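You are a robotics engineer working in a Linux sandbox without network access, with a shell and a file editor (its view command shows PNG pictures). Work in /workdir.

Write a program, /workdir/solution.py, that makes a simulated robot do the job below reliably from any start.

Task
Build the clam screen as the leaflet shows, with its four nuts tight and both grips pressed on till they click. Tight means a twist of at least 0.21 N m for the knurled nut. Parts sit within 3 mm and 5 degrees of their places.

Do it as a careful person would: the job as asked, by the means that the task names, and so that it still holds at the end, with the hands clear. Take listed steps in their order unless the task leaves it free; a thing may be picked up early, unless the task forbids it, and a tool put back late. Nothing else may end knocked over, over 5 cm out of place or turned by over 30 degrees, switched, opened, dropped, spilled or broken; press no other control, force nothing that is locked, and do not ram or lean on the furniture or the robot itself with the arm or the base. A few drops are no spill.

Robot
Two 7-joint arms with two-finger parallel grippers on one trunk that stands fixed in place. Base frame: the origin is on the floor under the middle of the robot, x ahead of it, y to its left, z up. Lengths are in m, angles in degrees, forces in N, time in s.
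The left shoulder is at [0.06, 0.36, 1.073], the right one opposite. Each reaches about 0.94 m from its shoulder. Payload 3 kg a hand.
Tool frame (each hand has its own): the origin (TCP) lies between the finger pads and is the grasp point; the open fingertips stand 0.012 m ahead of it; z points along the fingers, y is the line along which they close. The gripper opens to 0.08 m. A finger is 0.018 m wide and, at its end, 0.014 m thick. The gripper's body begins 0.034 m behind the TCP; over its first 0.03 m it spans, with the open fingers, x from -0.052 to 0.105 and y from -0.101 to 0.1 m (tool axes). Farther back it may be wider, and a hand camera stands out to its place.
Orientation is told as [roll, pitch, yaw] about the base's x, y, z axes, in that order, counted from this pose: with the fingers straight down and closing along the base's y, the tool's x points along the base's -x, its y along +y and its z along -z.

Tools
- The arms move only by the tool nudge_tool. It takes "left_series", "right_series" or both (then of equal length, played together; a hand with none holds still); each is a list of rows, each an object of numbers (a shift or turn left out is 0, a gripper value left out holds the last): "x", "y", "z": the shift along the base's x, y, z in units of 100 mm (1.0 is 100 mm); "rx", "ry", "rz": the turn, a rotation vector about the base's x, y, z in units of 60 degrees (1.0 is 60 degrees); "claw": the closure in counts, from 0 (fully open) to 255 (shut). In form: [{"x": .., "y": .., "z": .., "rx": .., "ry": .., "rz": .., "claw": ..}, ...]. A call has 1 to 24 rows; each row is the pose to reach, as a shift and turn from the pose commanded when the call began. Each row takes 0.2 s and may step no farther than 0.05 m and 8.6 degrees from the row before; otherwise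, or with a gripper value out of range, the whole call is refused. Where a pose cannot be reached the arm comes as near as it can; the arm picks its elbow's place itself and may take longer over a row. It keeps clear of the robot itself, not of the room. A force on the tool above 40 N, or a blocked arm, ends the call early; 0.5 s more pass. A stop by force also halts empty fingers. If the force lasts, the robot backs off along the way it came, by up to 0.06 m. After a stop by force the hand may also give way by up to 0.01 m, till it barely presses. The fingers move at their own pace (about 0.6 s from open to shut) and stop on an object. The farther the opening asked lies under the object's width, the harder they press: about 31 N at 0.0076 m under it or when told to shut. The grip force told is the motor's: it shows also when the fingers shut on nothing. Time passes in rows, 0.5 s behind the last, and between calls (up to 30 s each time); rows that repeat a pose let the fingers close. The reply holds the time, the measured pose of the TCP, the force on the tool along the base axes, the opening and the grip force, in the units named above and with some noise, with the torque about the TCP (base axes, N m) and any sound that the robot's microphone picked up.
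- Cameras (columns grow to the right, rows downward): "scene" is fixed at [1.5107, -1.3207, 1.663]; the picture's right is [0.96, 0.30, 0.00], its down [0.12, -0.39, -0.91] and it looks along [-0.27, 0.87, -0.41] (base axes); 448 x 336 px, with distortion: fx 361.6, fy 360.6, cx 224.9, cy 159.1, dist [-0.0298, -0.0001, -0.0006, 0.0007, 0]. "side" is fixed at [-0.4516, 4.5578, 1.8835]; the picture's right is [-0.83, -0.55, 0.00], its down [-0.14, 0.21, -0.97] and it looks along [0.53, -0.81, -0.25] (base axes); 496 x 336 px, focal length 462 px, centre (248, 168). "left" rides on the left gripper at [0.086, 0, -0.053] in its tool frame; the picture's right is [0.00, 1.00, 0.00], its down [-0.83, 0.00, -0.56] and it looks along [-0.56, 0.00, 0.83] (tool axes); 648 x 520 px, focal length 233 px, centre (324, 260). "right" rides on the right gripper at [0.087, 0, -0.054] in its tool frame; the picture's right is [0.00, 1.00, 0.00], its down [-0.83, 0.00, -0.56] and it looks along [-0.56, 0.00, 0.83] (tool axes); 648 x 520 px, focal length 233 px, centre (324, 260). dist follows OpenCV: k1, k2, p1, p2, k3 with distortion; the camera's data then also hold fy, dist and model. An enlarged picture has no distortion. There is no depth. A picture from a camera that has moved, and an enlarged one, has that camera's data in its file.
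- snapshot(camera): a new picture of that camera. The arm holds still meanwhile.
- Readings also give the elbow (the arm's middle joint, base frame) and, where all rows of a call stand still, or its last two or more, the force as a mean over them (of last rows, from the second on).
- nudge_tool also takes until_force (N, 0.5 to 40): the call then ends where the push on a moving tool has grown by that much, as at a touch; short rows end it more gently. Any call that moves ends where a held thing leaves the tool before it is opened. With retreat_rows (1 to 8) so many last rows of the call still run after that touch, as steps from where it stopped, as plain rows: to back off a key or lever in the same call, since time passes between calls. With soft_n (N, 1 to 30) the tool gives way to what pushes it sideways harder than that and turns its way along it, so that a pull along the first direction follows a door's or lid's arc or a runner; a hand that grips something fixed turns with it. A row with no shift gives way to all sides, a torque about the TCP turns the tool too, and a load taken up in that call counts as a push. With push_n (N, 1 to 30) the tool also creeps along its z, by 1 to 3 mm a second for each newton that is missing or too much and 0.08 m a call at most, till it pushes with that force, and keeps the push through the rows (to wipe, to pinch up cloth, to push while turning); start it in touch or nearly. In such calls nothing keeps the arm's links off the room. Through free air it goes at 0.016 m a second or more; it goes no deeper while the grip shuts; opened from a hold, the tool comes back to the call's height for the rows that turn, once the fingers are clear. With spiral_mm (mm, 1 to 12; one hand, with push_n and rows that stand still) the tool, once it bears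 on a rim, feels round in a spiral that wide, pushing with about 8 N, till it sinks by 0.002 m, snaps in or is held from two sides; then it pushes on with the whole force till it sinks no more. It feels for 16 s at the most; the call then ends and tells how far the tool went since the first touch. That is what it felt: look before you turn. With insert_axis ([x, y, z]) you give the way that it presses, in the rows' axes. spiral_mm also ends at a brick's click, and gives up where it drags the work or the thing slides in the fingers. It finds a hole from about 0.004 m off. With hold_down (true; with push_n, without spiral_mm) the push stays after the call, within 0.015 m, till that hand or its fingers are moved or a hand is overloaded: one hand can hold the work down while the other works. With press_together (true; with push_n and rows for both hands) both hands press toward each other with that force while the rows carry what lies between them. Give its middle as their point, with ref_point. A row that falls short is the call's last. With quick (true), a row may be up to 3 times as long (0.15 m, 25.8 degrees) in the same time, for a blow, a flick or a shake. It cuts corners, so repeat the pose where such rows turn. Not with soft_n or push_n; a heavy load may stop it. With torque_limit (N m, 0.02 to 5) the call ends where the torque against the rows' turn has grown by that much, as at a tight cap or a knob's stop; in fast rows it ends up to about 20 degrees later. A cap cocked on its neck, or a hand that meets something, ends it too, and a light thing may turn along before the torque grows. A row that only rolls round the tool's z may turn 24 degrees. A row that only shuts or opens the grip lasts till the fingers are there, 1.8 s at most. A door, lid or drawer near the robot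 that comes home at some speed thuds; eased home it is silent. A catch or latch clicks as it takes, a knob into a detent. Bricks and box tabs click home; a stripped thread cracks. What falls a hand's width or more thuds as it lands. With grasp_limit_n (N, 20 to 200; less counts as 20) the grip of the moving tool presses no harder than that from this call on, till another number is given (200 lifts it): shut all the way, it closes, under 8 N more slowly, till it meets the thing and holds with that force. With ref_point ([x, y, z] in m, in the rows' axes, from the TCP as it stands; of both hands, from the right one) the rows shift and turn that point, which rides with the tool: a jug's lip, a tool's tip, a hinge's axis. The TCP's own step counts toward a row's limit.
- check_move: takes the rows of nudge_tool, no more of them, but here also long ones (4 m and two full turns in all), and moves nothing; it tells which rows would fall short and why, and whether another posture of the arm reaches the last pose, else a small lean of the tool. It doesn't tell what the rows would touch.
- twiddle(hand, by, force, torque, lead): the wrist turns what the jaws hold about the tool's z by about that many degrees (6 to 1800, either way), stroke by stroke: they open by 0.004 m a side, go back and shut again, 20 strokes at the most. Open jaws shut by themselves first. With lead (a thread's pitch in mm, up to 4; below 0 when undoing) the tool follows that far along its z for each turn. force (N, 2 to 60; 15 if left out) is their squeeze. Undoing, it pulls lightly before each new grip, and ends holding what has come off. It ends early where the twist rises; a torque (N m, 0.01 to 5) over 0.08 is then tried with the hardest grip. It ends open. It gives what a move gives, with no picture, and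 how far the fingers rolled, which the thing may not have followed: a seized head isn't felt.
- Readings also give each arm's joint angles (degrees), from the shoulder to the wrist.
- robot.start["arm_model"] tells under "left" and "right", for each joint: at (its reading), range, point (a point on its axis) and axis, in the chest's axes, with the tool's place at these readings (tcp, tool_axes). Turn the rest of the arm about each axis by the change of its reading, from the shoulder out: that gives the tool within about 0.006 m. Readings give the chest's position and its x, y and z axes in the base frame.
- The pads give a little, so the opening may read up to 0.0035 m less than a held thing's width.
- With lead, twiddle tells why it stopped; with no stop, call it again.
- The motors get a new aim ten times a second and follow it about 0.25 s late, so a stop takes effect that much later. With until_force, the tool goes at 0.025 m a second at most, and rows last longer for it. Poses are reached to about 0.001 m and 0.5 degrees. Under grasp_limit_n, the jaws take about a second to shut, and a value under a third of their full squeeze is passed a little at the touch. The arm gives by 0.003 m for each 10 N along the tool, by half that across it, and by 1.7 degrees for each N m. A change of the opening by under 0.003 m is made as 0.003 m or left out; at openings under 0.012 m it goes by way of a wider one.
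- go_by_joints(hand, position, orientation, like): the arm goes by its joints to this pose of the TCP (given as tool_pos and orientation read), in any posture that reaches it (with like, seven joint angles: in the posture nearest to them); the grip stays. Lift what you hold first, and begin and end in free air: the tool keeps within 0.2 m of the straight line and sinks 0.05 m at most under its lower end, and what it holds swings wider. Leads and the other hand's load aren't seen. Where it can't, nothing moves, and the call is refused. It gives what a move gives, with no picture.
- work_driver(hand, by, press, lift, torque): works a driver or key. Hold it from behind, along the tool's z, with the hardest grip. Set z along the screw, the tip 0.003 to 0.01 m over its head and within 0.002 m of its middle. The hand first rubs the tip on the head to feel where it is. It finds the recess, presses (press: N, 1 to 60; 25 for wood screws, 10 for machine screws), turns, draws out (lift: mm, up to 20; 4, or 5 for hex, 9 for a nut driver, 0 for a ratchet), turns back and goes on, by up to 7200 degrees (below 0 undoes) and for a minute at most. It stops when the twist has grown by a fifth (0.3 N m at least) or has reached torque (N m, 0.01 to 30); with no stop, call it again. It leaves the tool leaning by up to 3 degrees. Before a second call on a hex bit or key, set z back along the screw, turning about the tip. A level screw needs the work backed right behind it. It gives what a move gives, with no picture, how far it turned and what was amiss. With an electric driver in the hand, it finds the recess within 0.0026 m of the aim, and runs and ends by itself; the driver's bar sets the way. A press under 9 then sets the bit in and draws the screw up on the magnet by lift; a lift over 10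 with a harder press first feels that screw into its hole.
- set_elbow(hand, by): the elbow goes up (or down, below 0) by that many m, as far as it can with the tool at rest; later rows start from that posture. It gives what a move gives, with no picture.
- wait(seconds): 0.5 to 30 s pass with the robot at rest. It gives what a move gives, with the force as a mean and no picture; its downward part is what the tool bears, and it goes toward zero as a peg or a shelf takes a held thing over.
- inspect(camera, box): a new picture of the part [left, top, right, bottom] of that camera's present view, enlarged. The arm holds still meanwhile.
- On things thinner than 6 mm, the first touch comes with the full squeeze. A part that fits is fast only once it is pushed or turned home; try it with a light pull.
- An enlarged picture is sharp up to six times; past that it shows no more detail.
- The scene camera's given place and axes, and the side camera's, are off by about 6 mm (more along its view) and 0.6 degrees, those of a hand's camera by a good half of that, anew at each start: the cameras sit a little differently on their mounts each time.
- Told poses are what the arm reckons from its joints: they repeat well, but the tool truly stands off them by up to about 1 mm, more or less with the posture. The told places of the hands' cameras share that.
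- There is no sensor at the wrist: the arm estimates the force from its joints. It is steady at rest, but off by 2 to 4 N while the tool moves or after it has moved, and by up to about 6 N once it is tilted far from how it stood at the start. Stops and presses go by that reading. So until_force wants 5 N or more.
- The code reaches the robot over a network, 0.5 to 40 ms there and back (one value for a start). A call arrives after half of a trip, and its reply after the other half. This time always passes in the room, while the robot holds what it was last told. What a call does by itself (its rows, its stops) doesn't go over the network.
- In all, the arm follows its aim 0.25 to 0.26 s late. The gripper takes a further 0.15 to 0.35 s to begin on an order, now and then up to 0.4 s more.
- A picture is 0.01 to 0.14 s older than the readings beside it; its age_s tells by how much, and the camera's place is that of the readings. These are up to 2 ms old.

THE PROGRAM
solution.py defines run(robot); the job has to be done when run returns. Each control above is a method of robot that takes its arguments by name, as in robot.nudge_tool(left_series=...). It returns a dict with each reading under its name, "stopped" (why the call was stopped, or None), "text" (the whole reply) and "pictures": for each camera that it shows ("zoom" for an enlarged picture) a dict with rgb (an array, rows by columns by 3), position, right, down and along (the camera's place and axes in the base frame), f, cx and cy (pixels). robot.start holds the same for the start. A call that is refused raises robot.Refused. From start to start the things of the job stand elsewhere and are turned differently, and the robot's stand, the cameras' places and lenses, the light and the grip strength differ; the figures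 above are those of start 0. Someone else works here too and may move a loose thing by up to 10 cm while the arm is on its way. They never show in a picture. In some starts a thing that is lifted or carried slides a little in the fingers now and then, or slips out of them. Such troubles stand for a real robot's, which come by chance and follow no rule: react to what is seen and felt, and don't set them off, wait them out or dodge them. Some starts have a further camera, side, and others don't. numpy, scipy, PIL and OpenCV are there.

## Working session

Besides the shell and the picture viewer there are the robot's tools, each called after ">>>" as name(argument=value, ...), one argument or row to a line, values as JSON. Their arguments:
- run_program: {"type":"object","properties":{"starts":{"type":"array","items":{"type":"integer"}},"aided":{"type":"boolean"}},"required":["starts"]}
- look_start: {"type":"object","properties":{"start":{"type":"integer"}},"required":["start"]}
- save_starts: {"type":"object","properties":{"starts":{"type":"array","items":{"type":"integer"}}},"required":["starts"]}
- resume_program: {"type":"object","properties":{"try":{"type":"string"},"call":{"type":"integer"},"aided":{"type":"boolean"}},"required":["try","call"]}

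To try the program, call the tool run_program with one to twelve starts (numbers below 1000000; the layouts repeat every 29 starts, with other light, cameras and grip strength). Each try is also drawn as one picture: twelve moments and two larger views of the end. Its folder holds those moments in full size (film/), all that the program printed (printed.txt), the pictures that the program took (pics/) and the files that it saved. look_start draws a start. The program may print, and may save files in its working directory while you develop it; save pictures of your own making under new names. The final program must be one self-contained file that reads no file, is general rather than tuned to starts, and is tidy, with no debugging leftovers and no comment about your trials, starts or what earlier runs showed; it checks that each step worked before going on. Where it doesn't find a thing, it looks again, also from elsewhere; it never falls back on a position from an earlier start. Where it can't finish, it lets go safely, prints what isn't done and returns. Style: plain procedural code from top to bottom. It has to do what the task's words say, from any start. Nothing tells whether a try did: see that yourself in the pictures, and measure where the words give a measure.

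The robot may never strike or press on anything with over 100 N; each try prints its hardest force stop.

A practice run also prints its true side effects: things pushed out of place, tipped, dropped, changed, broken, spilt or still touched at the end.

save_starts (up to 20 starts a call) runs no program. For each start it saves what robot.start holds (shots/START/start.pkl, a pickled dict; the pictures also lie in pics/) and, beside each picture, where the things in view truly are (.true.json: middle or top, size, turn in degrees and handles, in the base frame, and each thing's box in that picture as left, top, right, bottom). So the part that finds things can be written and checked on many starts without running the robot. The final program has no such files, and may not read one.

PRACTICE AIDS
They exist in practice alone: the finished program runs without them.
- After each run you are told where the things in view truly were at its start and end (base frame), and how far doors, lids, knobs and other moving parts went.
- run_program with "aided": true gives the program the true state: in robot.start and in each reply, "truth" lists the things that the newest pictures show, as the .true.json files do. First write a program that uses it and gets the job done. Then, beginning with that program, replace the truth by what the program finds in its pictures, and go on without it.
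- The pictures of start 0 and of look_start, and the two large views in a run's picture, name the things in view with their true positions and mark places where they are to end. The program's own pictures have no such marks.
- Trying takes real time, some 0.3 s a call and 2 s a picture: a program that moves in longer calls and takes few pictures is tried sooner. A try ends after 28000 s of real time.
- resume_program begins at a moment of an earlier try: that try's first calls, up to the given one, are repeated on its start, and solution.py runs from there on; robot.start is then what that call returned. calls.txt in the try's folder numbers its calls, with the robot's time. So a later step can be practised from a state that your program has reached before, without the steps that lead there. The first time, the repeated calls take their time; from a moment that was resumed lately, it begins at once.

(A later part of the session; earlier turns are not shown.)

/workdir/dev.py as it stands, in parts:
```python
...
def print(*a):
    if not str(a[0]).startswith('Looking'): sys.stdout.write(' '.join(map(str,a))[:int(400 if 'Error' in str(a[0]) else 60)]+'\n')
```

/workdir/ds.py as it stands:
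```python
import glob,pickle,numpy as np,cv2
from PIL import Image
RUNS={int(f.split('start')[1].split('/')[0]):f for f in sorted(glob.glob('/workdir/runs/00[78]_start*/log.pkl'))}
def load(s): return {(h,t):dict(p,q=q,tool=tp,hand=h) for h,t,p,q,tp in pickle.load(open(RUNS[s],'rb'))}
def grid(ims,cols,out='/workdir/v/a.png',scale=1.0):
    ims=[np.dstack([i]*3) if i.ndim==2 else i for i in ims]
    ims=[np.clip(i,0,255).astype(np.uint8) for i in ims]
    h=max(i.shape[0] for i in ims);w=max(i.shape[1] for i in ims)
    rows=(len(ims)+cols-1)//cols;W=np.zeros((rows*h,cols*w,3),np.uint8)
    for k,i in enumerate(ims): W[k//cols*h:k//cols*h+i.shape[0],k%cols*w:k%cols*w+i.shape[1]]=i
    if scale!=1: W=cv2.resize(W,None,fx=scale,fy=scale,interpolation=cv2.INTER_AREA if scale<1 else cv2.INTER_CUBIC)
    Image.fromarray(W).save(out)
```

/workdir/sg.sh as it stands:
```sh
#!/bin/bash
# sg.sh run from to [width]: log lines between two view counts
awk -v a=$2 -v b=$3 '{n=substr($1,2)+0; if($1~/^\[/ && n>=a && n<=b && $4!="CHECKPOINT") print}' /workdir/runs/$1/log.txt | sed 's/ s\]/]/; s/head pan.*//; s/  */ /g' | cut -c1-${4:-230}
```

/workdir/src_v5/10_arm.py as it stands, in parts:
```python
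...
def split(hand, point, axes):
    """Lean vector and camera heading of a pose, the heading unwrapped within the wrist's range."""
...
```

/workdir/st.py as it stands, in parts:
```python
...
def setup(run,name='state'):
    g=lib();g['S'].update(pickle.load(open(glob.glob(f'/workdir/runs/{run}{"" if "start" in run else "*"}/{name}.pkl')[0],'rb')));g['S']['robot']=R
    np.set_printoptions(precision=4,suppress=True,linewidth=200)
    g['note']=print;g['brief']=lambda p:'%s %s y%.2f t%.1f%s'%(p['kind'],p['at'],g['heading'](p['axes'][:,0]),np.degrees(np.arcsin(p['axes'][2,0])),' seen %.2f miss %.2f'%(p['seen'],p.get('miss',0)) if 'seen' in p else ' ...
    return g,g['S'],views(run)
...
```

```bash
cd /workdir; grep -n "twiddle\|TROUBLE\|twists\|down \|frame " runs/028_start248/log.txt | sed -n '30,75p' | cut -c1-520
```

```text
178:[91 c369 799s] twiddle l [0.7508 0.1472 0.7817] off [0. 0. 0.] F [2.1, -2.4, 0.1] T [0.4, 0.09, 0.07] w 0.0418 0 the twist at the wrist rose to the torque asked for fingers rolled: 166.0 | strokes: 3
179:[92 c398 844s] twists 35.2 [False, False, False, False, True, True, True] [-139.0]
188:[96 c413 868s] frame frame [0.6544 0.02   0.73  ] y85.42 t0.0 seen 0.91 miss 0.91 E2,-1,0 y1 t0 [0.1  0.08 1.01]
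191:[96 c418 878s] down 5.6 [ 1.5 -1.5 -2.5] True
192:[96 c419 940s] twiddle r [ 0.7293 -0.1215  0.7798] off [0. 0. 0.] F [-2.0, -0.5, -0.7] T [0.16, -0.27, 0.02] w 0.0422 0.2  fingers rolled: 970.0 | strokes: 6
193:[96 c421 1010s] twiddle r [ 0.7289 -0.1202  0.7781] off [0. 0. 0.] F [-2.4, 1.5, -1.7] T [-0.12, -0.35, 0.06] w 0.0439 0.1  fingers rolled: 960.0 | strokes: 6
194:[97 c452 1062s] twists 34.9 [False, False, False, False, False, True, True] [-10.0]
203:[101 c466 1082s] frame frame [0.653  0.0198 0.73  ] y85.74 t0.0 seen 0.88 miss 0.53 E2,-1,0 y0 t0 [0.13 0.07 0.78]
206:[101 c471 1092s] down 5.0 [-1.5  1.1 -1.7] True
207:[101 c472 1155s] twiddle r [0.5783 0.1605 0.7803] off [0. 0. 0.] F [-1.4, 0.9, -1.5] T [0.05, -0.2, 0.09] w 0.0428 0.1  fingers rolled: 940.0 | strokes: 6
208:[101 c474 1221s] twiddle r [0.5797 0.1598 0.7785] off [0. 0. 0.] F [-1.2, -0.9, -1.2] T [0.12, -0.16, -0.05] w 0 16 the grip shut on nothing fingers rolled: 600.0 | strokes: 4
209:[101 c474 1221s] TROUBLE a nut is not on its stud screw_down < put_in < fill < build
212:[105 c487 1245s] stock frame [0.6876 0.0158 0.7283] y74.27 t0.2 seen 0.80 miss 1.29 le nu gr gr  ['E-3,-1,-0 y22 t0', 'E-1,-0,0 t0', 'E-1,-2,0 y27 t88', 'E-1,0,0 y66 t88']
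241:[132 c552 1380s] TROUBLE the work does not advance build
243:[136 c565 1406s] stock frame [0.6879 0.0155 0.7274] y74.26 t0.1 seen 0.83 miss 1.15 nu gr gr  ['E-0,1,0 t0', 'E-0,-2,0 y27 t88', 'E-0,-0,-0 y66 t88']
253:[140 c578 1431s] frame frame [0.6885 0.0143 0.73  ] y74.40 t-0.0 seen 0.72 miss 1.69 E-1,1,0 y-0 t0 [0.18 0.09 1.34]
254:[140 c580 1434s] down 19.6 [ 1.2 -1.9 -0.3] True
259:[142 c585 1438s] frame frame [0.6885 0.0144 0.73  ] y74.43 t-0.0 seen 0.70 miss 1.75 E-2,1,0 y-0 t0 [0.16 0.09 1.31]
260:[142 c587 1441s] down 19.3 [ 0.9 -0.9  0.1] True
265:[144 c592 1445s] frame frame [0.6885 0.0143 0.73  ] y74.49 t-0.0 seen 0.70 miss 1.77 E-2,1,0 y-0 t0 [0.17 0.09 1.26]
266:[144 c594 1448s] down 19.3 [ 0.1 -1.6 -0.4] True
267:[144 c595 1450s] TROUBLE a nut does not go into its seat put_in < fill < build
271:[148 c613 1483s] stock frame [0.6876 0.0158 0.7287] y74.30 t0.2 seen 0.71 miss 1.57 nu on gr gr  ['E-1,-0,0 t0', 'E-1,-7,-2 y-43 t0', 'E-0,0,-0 y66 t88', 'E-1,-2,0 y27 t88']
300:[175 c671 1607s] TROUBLE the work does not advance build
303:[179 c683 1630s] stock frame [0.6877 0.0156 0.7282] y74.30 t0.1 seen 0.80 miss 1.29 le nu gr gr  ['E1,-3,-0 y-83 t0', 'E-1,0,0 t0', 'E-0,0,-0 y66 t88', 'E-1,-2,0 y27 t88']
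315:[188 c708 1686s] TROUBLE stopped in row 13 (left hand): the force on the tool passed its limit at 50 N (the readings are from after the stop); the commanded pose is now the measured one travel < carry < set_down < shift_part < right_nut < build
320:[192 c725 1715s] stock frame [0.6847 0.0189 0.729 ] y73.15 t0.2 seen 0.78 miss 1.44 nu gr gr  ['E-0,0,0 t0', 'E-1,-2,0 y27 t88', 'E-0,1,-0 y66 t88']
330:[196 c737 1737s] frame frame [0.6846 0.0187 0.73  ] y73.17 t-0.0 seen 0.84 miss 0.49 E0,-1,0 y-0 t0 [0.14 0.08 0.79]
333:[196 c742 1746s] down 17.9 [ 1.6 -1.5 -0.7] True
338:[198 c747 1751s] frame frame [0.685  0.0185 0.73  ] y73.17 t-0.0 seen 0.84 miss 0.50 E0,-1,0 y-0 t0 [0.14 0.08 0.8 ]
341:[198 c751 1758s] down 17.8 [ 2.6 -2.3  0.8] True
346:[200 c756 1763s] frame frame [0.6847 0.0185 0.73  ] y73.19 t-0.0 seen 0.84 miss 0.49 E0,-0,0 y-0 t0 [0.14 0.08 0.8 ]
347:[200 c758 1765s] down 17.9 [ 1.9 -2.1 -1.2] True
348:[200 c759 1768s] TROUBLE a nut does not go into its seat put_in < fill < build
```

```bash
cd /workdir; cat > tw.py <<'EOF'
import re,glob,sys,numpy as np
rows=[]
for f in sorted(glob.glob('runs/02[2-9]*/log.txt')+glob.glob('runs/03*/log.txt')):
    fr=None;tw=[]
    for l in open(f):
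        m=re.search(r'\] (?:frame|stock) frame \[\s*(\S+)\s+(\S+)\s+\S+\s*\] y(\S+)',l)
        if m:
            n=np.array([float(x) for x in m.groups()])
            if tw and fr is not None:
                d=n-fr; rows.append((np.hypot(d[0],d[1])*1000+abs(d[2])*2.5,f.split('/')[1],d*[1000,1000,1],tw))
            fr=n;tw=[]
        m=re.search(r'c(\d+) \d+s\] twiddle (\w) \[(.*?)\].* w (\S+) .*rolled: (\S+)',l)
        if m: tw.append((m[1],m[2],m[3],m[4],m[5]))
rows.sort(key=lambda r:-r[0])
print(len(rows),np.percentile([r[0] for r in rows],[50,75,90,95]))
for r in rows[:10]: print('%.1f'%r[0],r[1],r[2].round(1),r[3])
EOF
python3 tw.py; sed -n 468,478p runs/028_start248/calls.txt | cut -c1-200; ls runs/028_start248/
```

```text
135 [1.53801458 2.00676581 2.71901288 3.60592402]
63.5 028_start248 [ 34.6  -4.  -11.5] [('472', 'r', '0.5783 0.1605 0.7803', '0.0428', '940.0'), ('474', 'r', '0.5797 0.1598 0.7785', '0', '600.0')]
7.0 022_start3 [-3.   1.6 -1.4] [('555', 'l', ' 0.581  -0.2247  0.7829', '0.042', '1070.0'), ('556', 'l', ' 0.5797 -0.2227  0.7813', '0.042', '910.0'), ('557', 'l', ' 0.5796 -0.2236  0.7813', '0.042', '184.0')]
4.5 022_start13 [ 0.2 -2.3 -0.9] [('565', 'r', ' 0.588  -0.1303  0.7827', '0.0419', '1020.0'), ('566', 'r', ' 0.5882 -0.13    0.7805', '0.0419', '900.0'), ('567', 'r', ' 0.5881 -0.1302  0.78  ', '0.0419', '235.0')]
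4.0 022_start6 [ 0.4 -1.2  1.1] [('492', 'l', '0.5707 0.1485 0.783 ', '0.0418', '1060.0'), ('493', 'l', '0.5695 0.1474 0.7821', '0.0418', '900.0'), ('494', 'l', '0.5696 0.1472 0.7812', '0.0418', '184.0')]
4.0 022_start2 [-2.9 -0.5 -0.4] [('384', 'l', '0.7378 0.1379 0.783 ', '0.0431', '1070.0'), ('385', 'l', '0.7371 0.1382 0.7815', '0.0428', '900.0'), ('386', 'l', '0.7368 0.1382 0.7805', '0.042', '184.0')]
3.9 028_start131 [-0.5 -1.2 -1. ] [('535', 'l', '0.7457 0.1658 0.7804', '0.042', '1180.0'), ('537', 'l', '0.7479 0.1642 0.778 ', '0.0426', '468.0'), ('568', 'l', '0.7477 0.1639 0.7793', '0.0429', '155.0')]
3.7 022_start1 [-1.9 -1.7  0.5] [('350', 'l', '0.7574 0.1241 0.7828', '0.0426', '1040.0'), ('351', 'l', '0.7576 0.1238 0.7799', '0.0434', '900.0'), ('352', 'l', '0.754  0.1227 0.7801', '0.0428', '474.0')]
3.6 025_start22 [-2.4 -0.5 -0.4] [('408', 'r', ' 0.7182 -0.193   0.7816', '0.0428', '1180.0'), ('410', 'r', ' 0.7168 -0.1935  0.7788', '0.0418', '960.0'), ('412', 'r', ' 0.717  -0.1935  0.7787', '0.0418', '11.0')]
3.4 022_start6 [ 0.4 -2.7  0.3] [('607', 'r', ' 0.5897 -0.121   0.7828', '0.0418', '970.0'), ('608', 'r', ' 0.5897 -0.1213  0.7805', '0.0418', '900.0'), ('609', 'r', ' 0.5907 -0.1216  0.78  ', '0.042', '286.0')]
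3.2 022_start11 [ 0.2 -2.2  0.4] [('499', 'r', ' 0.5355 -0.2261  0.7842', '0.0429', '980.0'), ('500', 'r', ' 0.5355 -0.2263  0.7831', '0.042', '900.0'), ('501', 'r', ' 0.5361 -0.2267  0.7825', '0.042', '260.0')]
468 1084.8 s nudge_tool
469 1089.3 s nudge_tool
470 1090.7 s nudge_tool
471 1091.7 s nudge_tool
472 1155.2 s twiddle
473 1156.7 s nudge_tool
474 1221.0 s twiddle
475 1222.5 s wait
476 1224.0 s nudge_tool
477 1225.3 s nudge_tool
478 1229.0 s nudge_tool
bar.pkl
blue.pkl
calls.txt
film
film.png
log.txt
pics
printed.txt
red.pkl
solution.py
state.pkl
stock0.pkl
stock1.pkl
stock2.pkl
stock3.pkl
stock4.pkl
stock5.pkl
views.pkl
```

```bash
cd /workdir; cat > solution.py <<'EOF'
def run(robot):
    r = robot.start
    print(r['right_tool_pos'], r['right_orientation'], r['right_joint angles'], r['right_elbow'], r['left_tool_pos'])
    r = robot.twiddle(hand='right', by=1800, lead=1.0, torque=0.21)
    print(r['text'][:1500])
    robot.snapshot(camera='right')
EOF
```

```text
(no output)
```

>>> resume_program(
  try="028_start248",
  call=473,
  aided=true,
)

```text
start 248: the program ran to its end; ended at 1221 s after 2 calls; force stops 0; side effects: none; picture: runs/029_start248/film.png
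truly, at the start (base frame, m): screen frame middle [0.79, 0.005, 0.749], turned -94.0 degrees; notched strip middle [0.7, 0.214, 0.74], turned -1.0 degrees; clamp strip middle [0.692, 0.494, 0.724], turned -170.0 degrees; notched strip middle [0.68, 0.295, 0.74], turned -14.0 degrees; clamp strip middle [0.703, 0.376, 0.736], turned -1.0 degrees; screen bar middle [0.618, -0.277, 0.738], turned -6.0 degrees; screen bar middle [0.661, -0.282, 0.738], turned -6.0 degrees; screen bar middle [0.704, -0.286, 0.738], turned -6.0 degrees; screen bar middle [0.747, -0.291, 0.738], turned -6.0 degrees; screen bar middle [0.789, -0.295, 0.738], turned -6.0 degrees; screen bar middle [0.832, -0.3, 0.738], turned -6.0 degrees; screen bar middle [0.876, -0.304, 0.738], turned 174.0 degrees; hand grip middle [0.545, -0.135, 0.732], turned 78.0 degrees; hand grip middle [0.614, -0.126, 0.732], turned -19.0 degrees; knurled nut middle [0.621, 0.125, 0.729], turned -178.0 degrees; knurled nut middle [0.635, -0.052, 0.729], turned -179.0 degrees
truly, at the end (base frame, m): screen frame middle [0.687, 0.015, 0.749], turned -106.0 degrees; notched strip middle [0.605, 0.039, 0.748], turned -106.0 degrees; clamp strip middle [0.607, 0.039, 0.76], turned 74.0 degrees; notched strip middle [0.769, -0.008, 0.748], turned -106.0 degrees; clamp strip middle [0.768, -0.009, 0.76], turned -106.0 degrees; screen bar middle [0.697, 0.047, 0.752], turned -106.0 degrees; screen bar middle [0.661, -0.08, 0.752], turned -106.0 degrees; screen bar middle [0.67, -0.048, 0.752], turned -106.0 degrees; screen bar middle [0.679, -0.017, 0.752], turned -106.0 degrees; screen bar middle [0.688, 0.015, 0.752], turned 74.0 degrees; screen bar middle [0.705, 0.078, 0.752], turned -106.0 degrees; screen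 bar middle [0.714, 0.111, 0.752], turned 74.0 degrees; hand grip middle [0.705, -0.45, 0.732], turned 20.0 degrees; hand grip middle [0.787, 0.444, 0.732], turned 72.0 degrees; knurled nut middle [0.716, 0.439, 0.729], turned -171.0 degrees; knurled nut middle [0.642, 0.168, 0.776], turned 42.0 degrees
[0.5791, 0.1606, 0.7797] [0.5, 0.0, -4.9] [43.3, 55.4, 2.3, 77.1, -2.0, 47.2, 50.9] [0.281, -0.147, 1.184] [0.4497, 0.4198, 1.0502]
time_s: 1221.0
left_tool_pos: [0.4497, 0.4197, 1.0502]
left_orientation: [0.0, 0.0, -90.2]
left_contact_force: [0.9, -1.8, 0.0]
left_mean force: [0.88, -1.73, 0.04]
left_wrist_torque: [0.23, 0.1, 0.02]
left_gripper_width: 0.0418
left_grasp_force: 0.0
left_joint angles: [-7.7, -25.6, -1.0, 148.0, -0.5, 57.6, -98.5]
left_elbow: [-0.0021, 0.3531, 1.3939]
right_tool_pos: [0.5795, 0.1599, 0.7771]
right_orientation: [-0.5, -0.4, 114.3]
right_contact_force: [-1.2, -0.9, -1.2]
right_mean force: [-1.14, -0.98, -1.12]
right_wrist_torque: [0.12, -0.16, -0.05]
right_gripper_width: 0.0
right_grasp_force: 16.3
right_joint angles: [28.5, 58.4, 22.2, 76.5, -24.8, 49.2, -57.1]
right_elbow: [0.317, -0.185, 1.1731]
chest position: [-0.0001, -0.0, 1.0729]
chest axes: [[1.0, 0.0, 0.0], [0.0, 1.0, 0.0], [0.0, 0.0, 1.0]]
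fingers rolled: 600.0
strokes: 4
stopped: the grip shut on nothing
```

```bash
cd /workdir; ls runs/029_start248 runs/029_start248/film; python3 -c "
from PIL import Image
im=Image.open('runs/029_start248/film.png'); print(im.size)"
```

```text
runs/029_start248:
calls.txt
film
film.png
pics
printed.txt
solution.py

runs/029_start248/film:
00_0s.png
01_41s.png
02_90s.png
03_130s.png
04_196s.png
05_248s.png
06_346s.png
07_433s.png
08_594s.png
09_940s.png
10_1063s.png
11_1221s.png
(1280, 1000)
```

View /workdir/runs/029_start248/film.png

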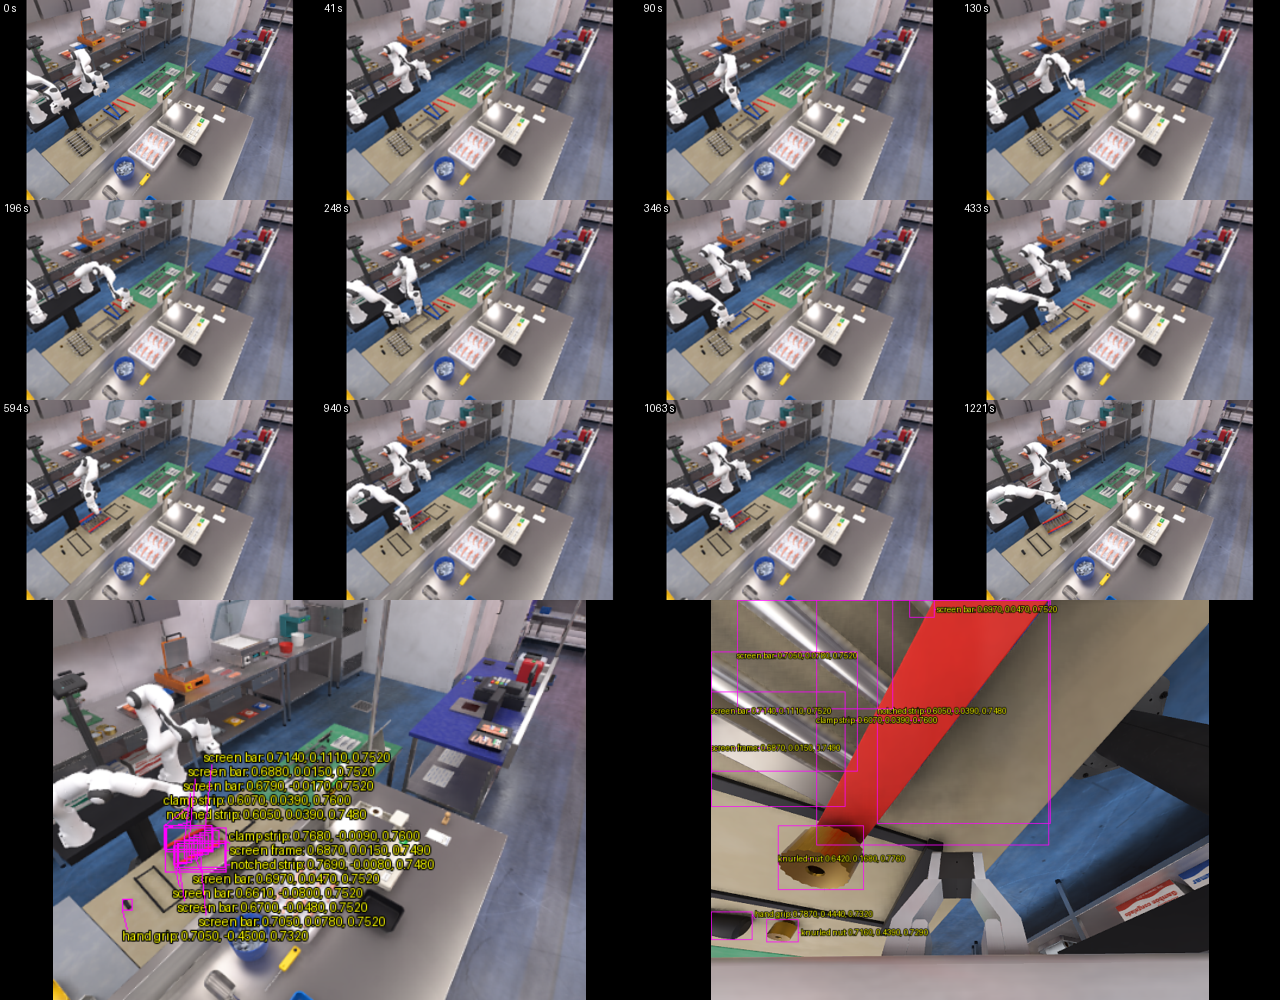

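```bash
cd /workdir; cat > solution.py <<'EOF'
import numpy as np
def run(robot):
    for i in range(7):
        r = robot.twiddle(hand='right', by=160, lead=1.0, torque=0.21)
        s = robot.snapshot(camera='right')
        t = [(np.round(x['centre'],3).tolist(), x['yaw']) for x in s['truth'] if x['name'] in ('screen frame','knurled nut') and x['centre'][1]<0.3]
        print(r['time_s'], r['right_tool_pos'], r['right_orientation'], r['right_joint angles'][::2], r['right_gripper_width'], r['right_contact_force'], r['text'].split('\n')[-3:], t)
EOF
```

```text
(no output)
```

>>> resume_program(
  try="028_start248",
  call=473,
  aided=true,
)

```text
start 248: the program ran to its end; ended at 1250 s after 14 calls; force stops 0; side effects: cs nut1 is still touched; picture: runs/030_start248/film.png
truly, at the start (base frame, m): screen frame middle [0.79, 0.005, 0.749], turned -94.0 degrees; notched strip middle [0.7, 0.214, 0.74], turned -1.0 degrees; clamp strip middle [0.692, 0.494, 0.724], turned -170.0 degrees; notched strip middle [0.68, 0.295, 0.74], turned -14.0 degrees; clamp strip middle [0.703, 0.376, 0.736], turned -1.0 degrees; screen bar middle [0.618, -0.277, 0.738], turned -6.0 degrees; screen bar middle [0.661, -0.282, 0.738], turned -6.0 degrees; screen bar middle [0.704, -0.286, 0.738], turned -6.0 degrees; screen bar middle [0.747, -0.291, 0.738], turned -6.0 degrees; screen bar middle [0.789, -0.295, 0.738], turned -6.0 degrees; screen bar middle [0.832, -0.3, 0.738], turned -6.0 degrees; screen bar middle [0.876, -0.304, 0.738], turned 174.0 degrees; hand grip middle [0.545, -0.135, 0.732], turned 78.0 degrees; hand grip middle [0.614, -0.126, 0.732], turned -19.0 degrees; knurled nut middle [0.621, 0.125, 0.729], turned -178.0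 degrees; knurled nut middle [0.635, -0.052, 0.729], turned -179.0 degrees
truly, at the end (base frame, m): screen frame middle [0.667, 0.018, 0.749], turned -98.0 degrees; notched strip middle [0.583, 0.031, 0.748], turned -98.0 degrees; clamp strip middle [0.584, 0.03, 0.76], turned 82.0 degrees; notched strip middle [0.751, 0.006, 0.748], turned -99.0 degrees; clamp strip middle [0.751, 0.005, 0.76], turned -98.0 degrees; screen bar middle [0.672, 0.051, 0.752], turned -99.0 degrees; screen bar middle [0.653, -0.079, 0.752], turned -99.0 degrees; screen bar middle [0.658, -0.046, 0.752], turned -99.0 degrees; screen bar middle [0.663, -0.014, 0.752], turned -99.0 degrees; screen bar middle [0.667, 0.018, 0.752], turned 82.0 degrees; screen bar middle [0.677, 0.084, 0.752], turned -99.0 degrees; screen bar middle [0.681, 0.117, 0.752], turned 81.0 degrees; hand grip middle [0.705, -0.45, 0.732], turned 20.0 degrees; hand grip middle [0.787, 0.444, 0.732], turned 72.0 degrees; knurled nut middle [0.716, 0.439, 0.729], turned -171.0 degrees; knurled nut middle [0.602, 0.164, 0.776], turned 107.0 degrees
1173.4 [0.5789, 0.1607, 0.7781] [0.3, 0.2, -45.1] [49.0, -5.2, 6.1, 87.1] 0.0439 [-0.4, 1.2, -0.7] ['chest axes: [[1.0, 0.0, 0.0], [0.0, 1.0, 0.0], [0.0, 0.0, 1.0]]', 'fingers rolled: 160.0', 'strokes: 2'] [([0.655, 0.019, 0.749], -94.0), ([0.58, 0.16, 0.777], 167.0)]
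1197.7 [0.58, 0.16, 0.7772] [0.6, 0.2, -25.4] [46.2, -1.7, 2.4, 69.1] 0.0439 [-1.4, -0.3, -0.8] ['chest axes: [[1.0, 0.0, 0.0], [0.0, 1.0, 0.0], [0.0, 0.0, 1.0]]', 'fingers rolled: 160.0', 'strokes: 3'] [([0.655, 0.019, 0.749], -94.0), ([0.58, 0.16, 0.776], 7.0)]
1214.8 [0.5804, 0.1603, 0.7771] [0.3, 0.0, -65.1] [51.8, -9.1, 10.1, 105.0] 0.0439 [-2.5, -1.4, -3.0] ['chest axes: [[1.0, 0.0, 0.0], [0.0, 1.0, 0.0], [0.0, 0.0, 1.0]]', 'fingers rolled: 160.0', 'strokes: 2'] [([0.655, 0.019, 0.749], -94.0), ([0.58, 0.16, 0.776], -152.0)]
1244.0 [0.578, 0.1606, 0.7732] [-0.1, -0.7, -5.0] [44.2, 1.3, -2.4, 51.6] 0.0 [-1.3, 1.3, -1.9] ['fingers rolled: 120.0', 'strokes: 2', 'stopped: the grip shut on nothing'] [([0.667, 0.018, 0.749], -98.0), ([0.602, 0.164, 0.776], 107.0)]
1246.0 [0.578, 0.1606, 0.7732] [-0.1, -0.7, -5.0] [44.2, 1.3, -2.4, 51.6] 0.0 [-1.3, 1.3, -1.9] ['fingers rolled: 0.0', 'strokes: 0', 'stopped: the jaws are shut, and hold nothing'] [([0.667, 0.018, 0.749], -98.0), ([0.602, 0.164, 0.776], 107.0)]
1248.0 [0.578, 0.1606, 0.7732] [-0.1, -0.7, -5.0] [44.2, 1.3, -2.4, 51.6] 0.0 [-1.4, 1.3, -2.0] ['fingers rolled: 0.0', 'strokes: 0', 'stopped: the jaws are shut, and hold nothing'] [([0.667, 0.018, 0.749], -98.0), ([0.602, 0.164, 0.776], 107.0)]
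1250.1 [0.578, 0.1605, 0.7732] [-0.1, -0.7, -5.0] [44.2, 1.3, -2.4, 51.6] 0.0 [-1.3, 1.3, -1.9] ['fingers rolled: 0.0', 'strokes: 0', 'stopped: the jaws are shut, and hold nothing'] [([0.667, 0.018, 0.749], -98.0), ([0.602, 0.164, 0.776], 107.0)]
```

```bash
cd /workdir; cat st.py; python3 lg.py 028_start19 2600; grep -n "stock" runs/028_start19/log.txt | cut -c1-260; ./sg.sh 028_start19 107 113 260
```

```text
import pickle,glob,numpy as np,cv2,os
from ds import grid
def lib():
    g={}
    exec(''.join(open(f).read() for f in sorted(glob.glob('/workdir/src/*.py'))),g); return g
def state(run):
    return pickle.load(open(glob.glob(f'/workdir/runs/{run}{"" if "start" in run else "*"}/state.pkl')[0],'rb'))
def rect(g,v,origin,ex,ey,nx,ny,res,tick=0.005):
    a=(np.arange(nx)-nx/2+.5)*res;b=(np.arange(ny)-ny/2+.5)*res
    P=np.array(origin)+a[None,:,None]*np.array(ex)-b[:,None,None]*np.array(ey)
    im=g['sample'](v,v['rgb'],P).copy()
    im=np.clip(255*(im/255.)**0.8,0,255).astype(np.uint8)
    for i in range(-100,101):
        for j in range(-100,101):
            x=int(nx/2+i*tick/res);y=int(ny/2-j*tick/res)
            if 0<=x<nx and 0<=y<ny: im[y,x]=(0,255,0);
            if i==0 and j==0: cv2.drawMarker(im,(x,y),(255,0,0),cv2.MARKER_CROSS,9)
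    return im
def views(run):
    V=pickle.load(open(glob.glob(f'/workdir/runs/{run}{"" if "start" in run else "*"}/views.pkl')[0],'rb'))
    class L(list):
        def __getitem__(s,i):
            if isinstance(i,slice): return [s[k] for k in range(*i.indices(len(s)))]
            v=list.__getitem__(s,i);return dict(v,rgb=cv2.imdecode(v['png'],1),layers={})
    return L(V)
class R: start=pickle.load(open('/workdir/shots/0/start.pkl','rb'))
def setup(run,name='state'):
    g=lib();g['S'].update(pickle.load(open(glob.glob(f'/workdir/runs/{run}{"" if "start" in run else "*"}/{name}.pkl')[0],'rb')));g['S']['robot']=R
    np.set_printoptions(precision=4,suppress=True,linewidth=200)
    g['note']=print;g['brief']=lambda p:'%s %s y%.2f t%.1f%s'%(p['kind'],p['at'],g['heading'](p['axes'][:,0]),np.degrees(np.arcsin(p['axes'][2,0])),' seen %.2f miss %.2f'%(p['seen'],p.get('miss',0)) if 'seen' in p else '')
    return g,g['S'],views(run)
def overlay(g,v,part,rims=None,span=0.0015,z=2,im=None):
    im=cv2.resize(v['rgb'],None,fx=z,fy=z,interpolation=cv2.INTER_CUBIC) if im is None else im
    for rim,m in rims or [(g['rim_of'](part['kind']),(g['MATERIAL'][part['kind']],))]:
        l,e,n,gr,mass=g['edge_marks'](v,g['layer'](v,m),part,rim,span)
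        for a,b,c in zip(g['project'](v,g['placed'](part,l))*z,g['project'](v,e)*z,mass):
            cv2.circle(im,tuple(int(x) for x in a),3,(0,255,0),1)
            if c>0.3: cv2.circle(im,tuple(int(x) for x in b),1,(255,255,0),-1)
    return im
def inhand(g,v,hold):
    p,a=v['tool'];return dict(hold,at=p+a@hold['at'],axes=a@hold['axes'])
19 |sh@17 <<the fingers do not hold the nut check_hold <@19 c46>> |sh@23 |sh@25 |sh@27 |sh@29 |sh@31 |DRAG |Lbl@37  |Lbl@42 ! 4 (left hand): the held thing left th! <<stopped in row 4 (left hand): the held thing@44 c166>> |Lbl@48  |Rba@53  |Rba@58  |Rba@63  |Rba@68  |Rba@73  |Rba@78  |Rba@83  |Lre@88 ! 4 (left hand): the held thing left th! <<stopped in row 4 (left hand): the held thing@90 c350>> |Lre@94  |Lre@99  |Lnu@104 5.9 tw tw tw T |Rnu@109 <<stopped in row 6 (right hand): the force on @111 c464>> |Rnu@115 6.4 tw tw tw T |Rnu@120 6.1 tw tw tw T |Lnu@125 6.7 tw tw tw T |Rgr@130 7.5 t-0.4 !heard: snap! p-1.4 <<the hands cannot get at a grip fill < build@136 c673>> <<the hands cannot get at a grip fill < build@140 c684>> <<the hands cannot get at a grip fill < build@144 c696>> <<the hands cannot get at a grip fill < build@148 c709>> <<the hands cannot get at a grip fill < build@152 c721>> <<the hands cannot get at a grip fill < build@156 c733>> END 2011s
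10:[17 c38 64s] stock frame [ 0.7847 -0.1237  0.73  ] y85.88 t0.1 seen 1.00 miss 0.35 bl bl ba ba ba ba ba ba ba re re nu nu nu nu gr gr  ['E-0,0,-1 y0 t0', 'E0,0,-1 y0 t0', 'E-1,-0,-1 y-0 t90', 'E-1,-0,-0 y-0 t90', 'E-1,0,-0 y-0 t90', 'E-1,0,0 y-1 t90', 'E-1,
11:[17 c38 64s] CHECKPOINT stock0
24:[23 c59 121s] stock frame [ 0.7848 -0.1238  0.7301] y85.91 t0.1 seen 1.00 miss 0.40 bl bl ba ba ba ba ba ba ba re re nu nu nu nu gr gr  ['E-0,0,-0 y0 t0', 'E-0,-0,-0 y-0 t0', 'E-1,0,-1 y-0 t90', 'E-1,-0,-1 y-0 t90', 'E0,0,-1 y-0 t90', 'E-1,0,-1 y-1 t90', 'E
25:[23 c59 121s] CHECKPOINT stock1
81:[48 c177 371s] stock frame [ 0.6255 -0.0701  0.7295] y91.15 t-0.0 seen 0.91 miss 0.92 bl ba ba ba ba ba ba ba re re nu nu nu nu gr gr  ['E-1,-1,2 y-0 t0', 'E-1,1,-0 y-0 t90', 'E-0,1,-0 y-0 t90', 'E-1,1,-0 y-0 t90', 'E-1,-0,-2 y0 t90', 'E-1,2,1 y-1 t90', 'E-
82:[48 c177 371s] CHECKPOINT stock2
178:[94 c362 682s] stock frame [ 0.6255 -0.0707  0.7305] y90.91 t0.1 seen 0.79 miss 1.01 re re nu nu nu nu gr gr  ['E-0,-0,1 y-0 t3', 'E-0,0,0 y-0 t0', 'E0,1,0 t0', 'E0,1,0 t0', 'X', 'X', 'E-1,-0,-0 y0 t88', 'E-1,1,0 y-82 t88']
179:[94 c362 682s] CHECKPOINT stock3
229:[115 c477 1038s] stock frame [ 0.6253 -0.0709  0.73  ] y90.87 t0.1 seen 0.93 miss 0.63 nu nu nu gr gr  ['X', 'X', 'E-0,1,0 t0', 'E-2,1,0 y-82 t88', 'E-1,-0,-0 y0 t88']
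230:[115 c477 1038s] CHECKPOINT stock4
295:[140 c684 1890s] stock frame [ 0.625  -0.0717  0.7305] y90.34 t-0.1 seen 0.81 miss 0.84 gr  ['E-1,-0,-0 y0 t88']
296:[140 c684 1890s] CHECKPOINT stock5
298:[144 c696 1917s] stock frame [ 0.6251 -0.0717  0.7308] y90.38 t-0.2 seen 0.82 miss 0.90 gr  ['E-1,-0,-0 y0 t88']
299:[144 c696 1917s] CHECKPOINT stock6
301:[148 c709 1946s] stock frame [ 0.6249 -0.072   0.73  ] y90.44 t0.2 seen 0.78 miss 1.02 gr  ['E-1,0,-1 y0 t88']
302:[148 c709 1946s] CHECKPOINT stock7
304:[152 c721 1973s] stock frame [ 0.625  -0.0718  0.7302] y90.50 t0.0 seen 0.84 miss 0.75 gr  ['E-1,-0,-0 y-0 t88']
305:[152 c721 1973s] CHECKPOINT stock8
307:[156 c733 2000s] stock frame [ 0.6251 -0.0719  0.7309] y90.34 t-0.2 seen 0.83 miss 0.64 gr  ['E-1,-0,-0 y0 t88']
308:[156 c733 2000s] CHECKPOINT stock9
[107 c413 776s] nut depth 6.0
[107 c413 776s] carried nut E0,-1,-0 t1 w 0.0272 28.4
[108 c415 778s] nut depth 5.5
[108 c415 778s] carried nut E0,-0,-0 t1 w 0.0272 27.8
[108 c415 778s] frame frame [ 0.6254 -0.0705 0.73 ] y90.64 t-0.0 seen 0.86 miss 0.45 E-0,1,0 y0 t0 [0.17 0.07 0.93]
[108 c417 780s] entry l [0.7084 0.0654 0.7943] off [-0.5 -0. -0.2] F [1.5, -0.1, -0.6] T [0.21, 0.26, 0.25] w 0.0272 27.4 
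[108 c419 786s] felt 8.7 [-3.2 1.1 1.4] False
[108 c420 787s] down 5.9 [ 0.6 -0.5 0.5] True
[108 c421 848s] twiddle l [0.708 0.0651 0.7835] off [0. 0. 0.] F [1.4, -0.3, -0.3] T [0.27, 0.34, 0.04] w 0.0428 0.2 fingers rolled: 950.0 | strokes: 6
[108 c423 913s] twiddle l [0.7076 0.0652 0.7814] off [0. 0. 0.] F [1.0, 0.3, 1.9] T [0.1, 0.27, -0.01] w 0.0428 0.1 fingers rolled: 960.0 | strokes: 6
[108 c425 949s] twiddle l [0.7079 0.0657 0.7812] off [0. 0. 0.] F [0.1, -0.3, 0.5] T [0.35, 0.07, 0.15] w 0.042 0 the twist at the wrist rose to the torque asked for fingers rolled: 244.0 | strokes: 4
[109 c454 998s] twists 27.9 [False, False, False, False, True, True, False] [-164.0]
[109 c455 999s] plan 1.794 right nut [ 0.615 -0.5478 0.729 ] y-0.00 t-0.0 seen 0.85 miss 0.00 nut [ 0.7119 -0.2045 0.774 ] y150.64 t-0.0 [-0. 0. 0.]
[111 c460 1006s] lie {'nut': '1.000', 'leaning': '0.977', 'on edge': '0.959', 'upturned': '0.922'}
[111 c460 1006s] take right nut [ 0.615 -0.5478 0.729 ] y-0.00 t-0.0 seen 0.85 miss 0.00 -> nut [ 0.614 -0.5481 0.729 ] y0.00 t0.0 seen 1.00 miss 0.30 X hold [0. 0. 0.0055] 0.042 1.771
[111 c463 1012s] gripped r [ 0.6137 -0.5483 0.7344] off [-0.3 -0.2 -0.1] F [1.1, -1.1, 0.1] T [0.0, 0.08, 0.15] w 0.0272 28.6 
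[111 c464 1014s] TROUBLE stopped in row 6 (right hand): the force on the tool passed its limit at 40 N (the readings are from after the stop); the commanded pose is now the measured one move < lift < fill < build
```

```bash
cd /workdir; ./sg.sh 028_start19 111 119 260 | cut -c1-200; sed -n 460,470p runs/028_start19/calls.txt; python3 - <<'EOF'
from st import *
g,S,V=setup('028_start19','stock5')
ims=[cv2.resize(V[i]['rgb'],None,fx=0.6,fy=0.6) for i in (109,110,136,137,138,139)]
im=np.vstack([np.hstack(ims[:3]),np.hstack(ims[3:])]); cv2.imwrite('v/a.png',im[...,::-1])
print([g['brief'](p) for p in S['loose']])
EOF
```

```text
[111 c460 1006s] lie {'nut': '1.000', 'leaning': '0.977', 'on edge': '0.959', 'upturned': '0.922'}
[111 c460 1006s] take right nut [ 0.615 -0.5478 0.729 ] y-0.00 t-0.0 seen 0.85 miss 0.00 -> nut [ 0.614 -0.5481 0.729 ] y0.00 t0.0 seen 1.00 miss 0.30 X hold [0. 0. 0.0055] 0.042 1.771
[111 c463 1012s] gripped r [ 0.6137 -0.5483 0.7344] off [-0.3 -0.2 -0.1] F [1.1, -1.1, 0.1] T [0.0, 0.08, 0.15] w 0.0272 28.6 
[111 c464 1014s] TROUBLE stopped in row 6 (right hand): the force on the tool passed its limit at 40 N (the readings are from after the stop); the commanded pose is now the measured one move < lift < 
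[115 c477 1038s] lie {'nut': '1.000', 'leaning': '0.951', 'on edge': '0.933', 'upturned': '0.908'}
[115 c477 1038s] lie {'nut': '1.000', 'leaning': '0.976', 'on edge': '0.943', 'upturned': '0.936'}
[115 c477 1038s] lie {'nut': '1.000', 'leaning': '0.971', 'on edge': '0.943', 'upturned': '0.956'}
[115 c477 1038s] stock frame [ 0.6253 -0.0709 0.73 ] y90.87 t0.1 seen 0.93 miss 0.63 nu nu nu gr gr ['X', 'X', 'E-0,1,0 t0', 'E-2,1,0 y-82 t88', 'E-1,-0,-0 y0 t88']
[115 c477 1038s] plan 1.81 right nut [ 0.619 -0.5555 0.729 ] y-0.00 t-0.0 seen 0.87 miss 0.00 nut [ 0.7123 -0.2047 0.7738] y10.87 t0.1 [-0. 0. 0.]
[117 c482 1056s] lie {'nut': '1.000', 'leaning': '0.958', 'on edge': '0.941', 'upturned': '0.939'}
[117 c482 1056s] take right nut [ 0.619 -0.5555 0.729 ] y-0.00 t-0.0 seen 0.87 miss 0.00 -> nut [ 0.6183 -0.5564 0.729 ] y0.00 t0.0 seen 0.98 miss 0.41 X hold [0. 0. 0.0055] 0.042 1.787
[117 c485 1062s] gripped r [ 0.6183 -0.5567 0.7351] off [ 0. -0.3 0.6] F [-0.4, -0.7, 0.5] T [-0.08, 0.04, 0.08] w 0.0276 27.8 stops so far: 1, the hardest at 40 N
[118 c488 1068s] nut depth 7.0
[118 c488 1068s] carried nut X w 0.0276 28.4
[119 c490 1070s] nut depth 7.0
[119 c490 1070s] carried nut X w 0.0276 27.7
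[119 c490 1070s] frame frame [ 0.6256 -0.0707 0.73 ] y90.80 t0.0 seen 0.98 miss 0.57 E-1,-0,0 y0 t0 [0.1 0.09 1.07]
[119 c492 1072s] entry r [ 0.7126 -0.2045 0.7951] off [0.1 0. 0.6] F [-0.8, -0.4, -0.3] T [-0.14, 0.11, 0.07] w 0.0276 28.1 stops so far: 1, the hardest at 40 N
[119 c494 1078s] felt 8.7 [-2.5 -2.4 -0.5] False
[119 c495 1079s] down 6.4 [ 1.6 -1.4 -1.8] True
[119 c496 1141s] twiddle r [ 0.7121 -0.2044 0.7836] off [0. 0. 0.] F [1.3, -1.0, 0.2] T [0.08, 0.24, 0.15] w 0.0428 0.1 stops so far: 1, the hardest at 40 N | fingers rolled: 960.0 | strokes: 6
[119 c498 1206s] twiddle r [ 0.7121 -0.2044 0.7822] off [0. 0. 0.] F [0.7, -2.4, -0.7] T [0.16, 0.15, 0.13] w 0.0424 0.1 stops so far: 1, the hardest at 40 N | fingers rolled: 970.0 | strokes: 6
[119 c500 1269s] twiddle r [ 0.7121 -0.207 0.7832] off [0. 0. 0.] F [-0.2, -0.1, -0.7] T [-0.19, 0.07, 0.04] w 0.0424 0.2 the twist at the wrist rose to the torque asked for stops so far: 1, the harde
460 1006.4 s snapshot
461 1008.6 s nudge_tool
462 1010.8 s nudge_tool
463 1012.5 s nudge_tool
464 1014.2 s nudge_tool
465 1015.7 s wait
466 1017.4 s nudge_tool
467 1018.8 s nudge_tool
468 1021.5 s nudge_tool
469 1025.4 s nudge_tool
470 1025.4 s snapshot
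['grip [0.8337 0.0734 0.7321] y-3.07 t-0.4 seen 0.97 miss 0.56']
```

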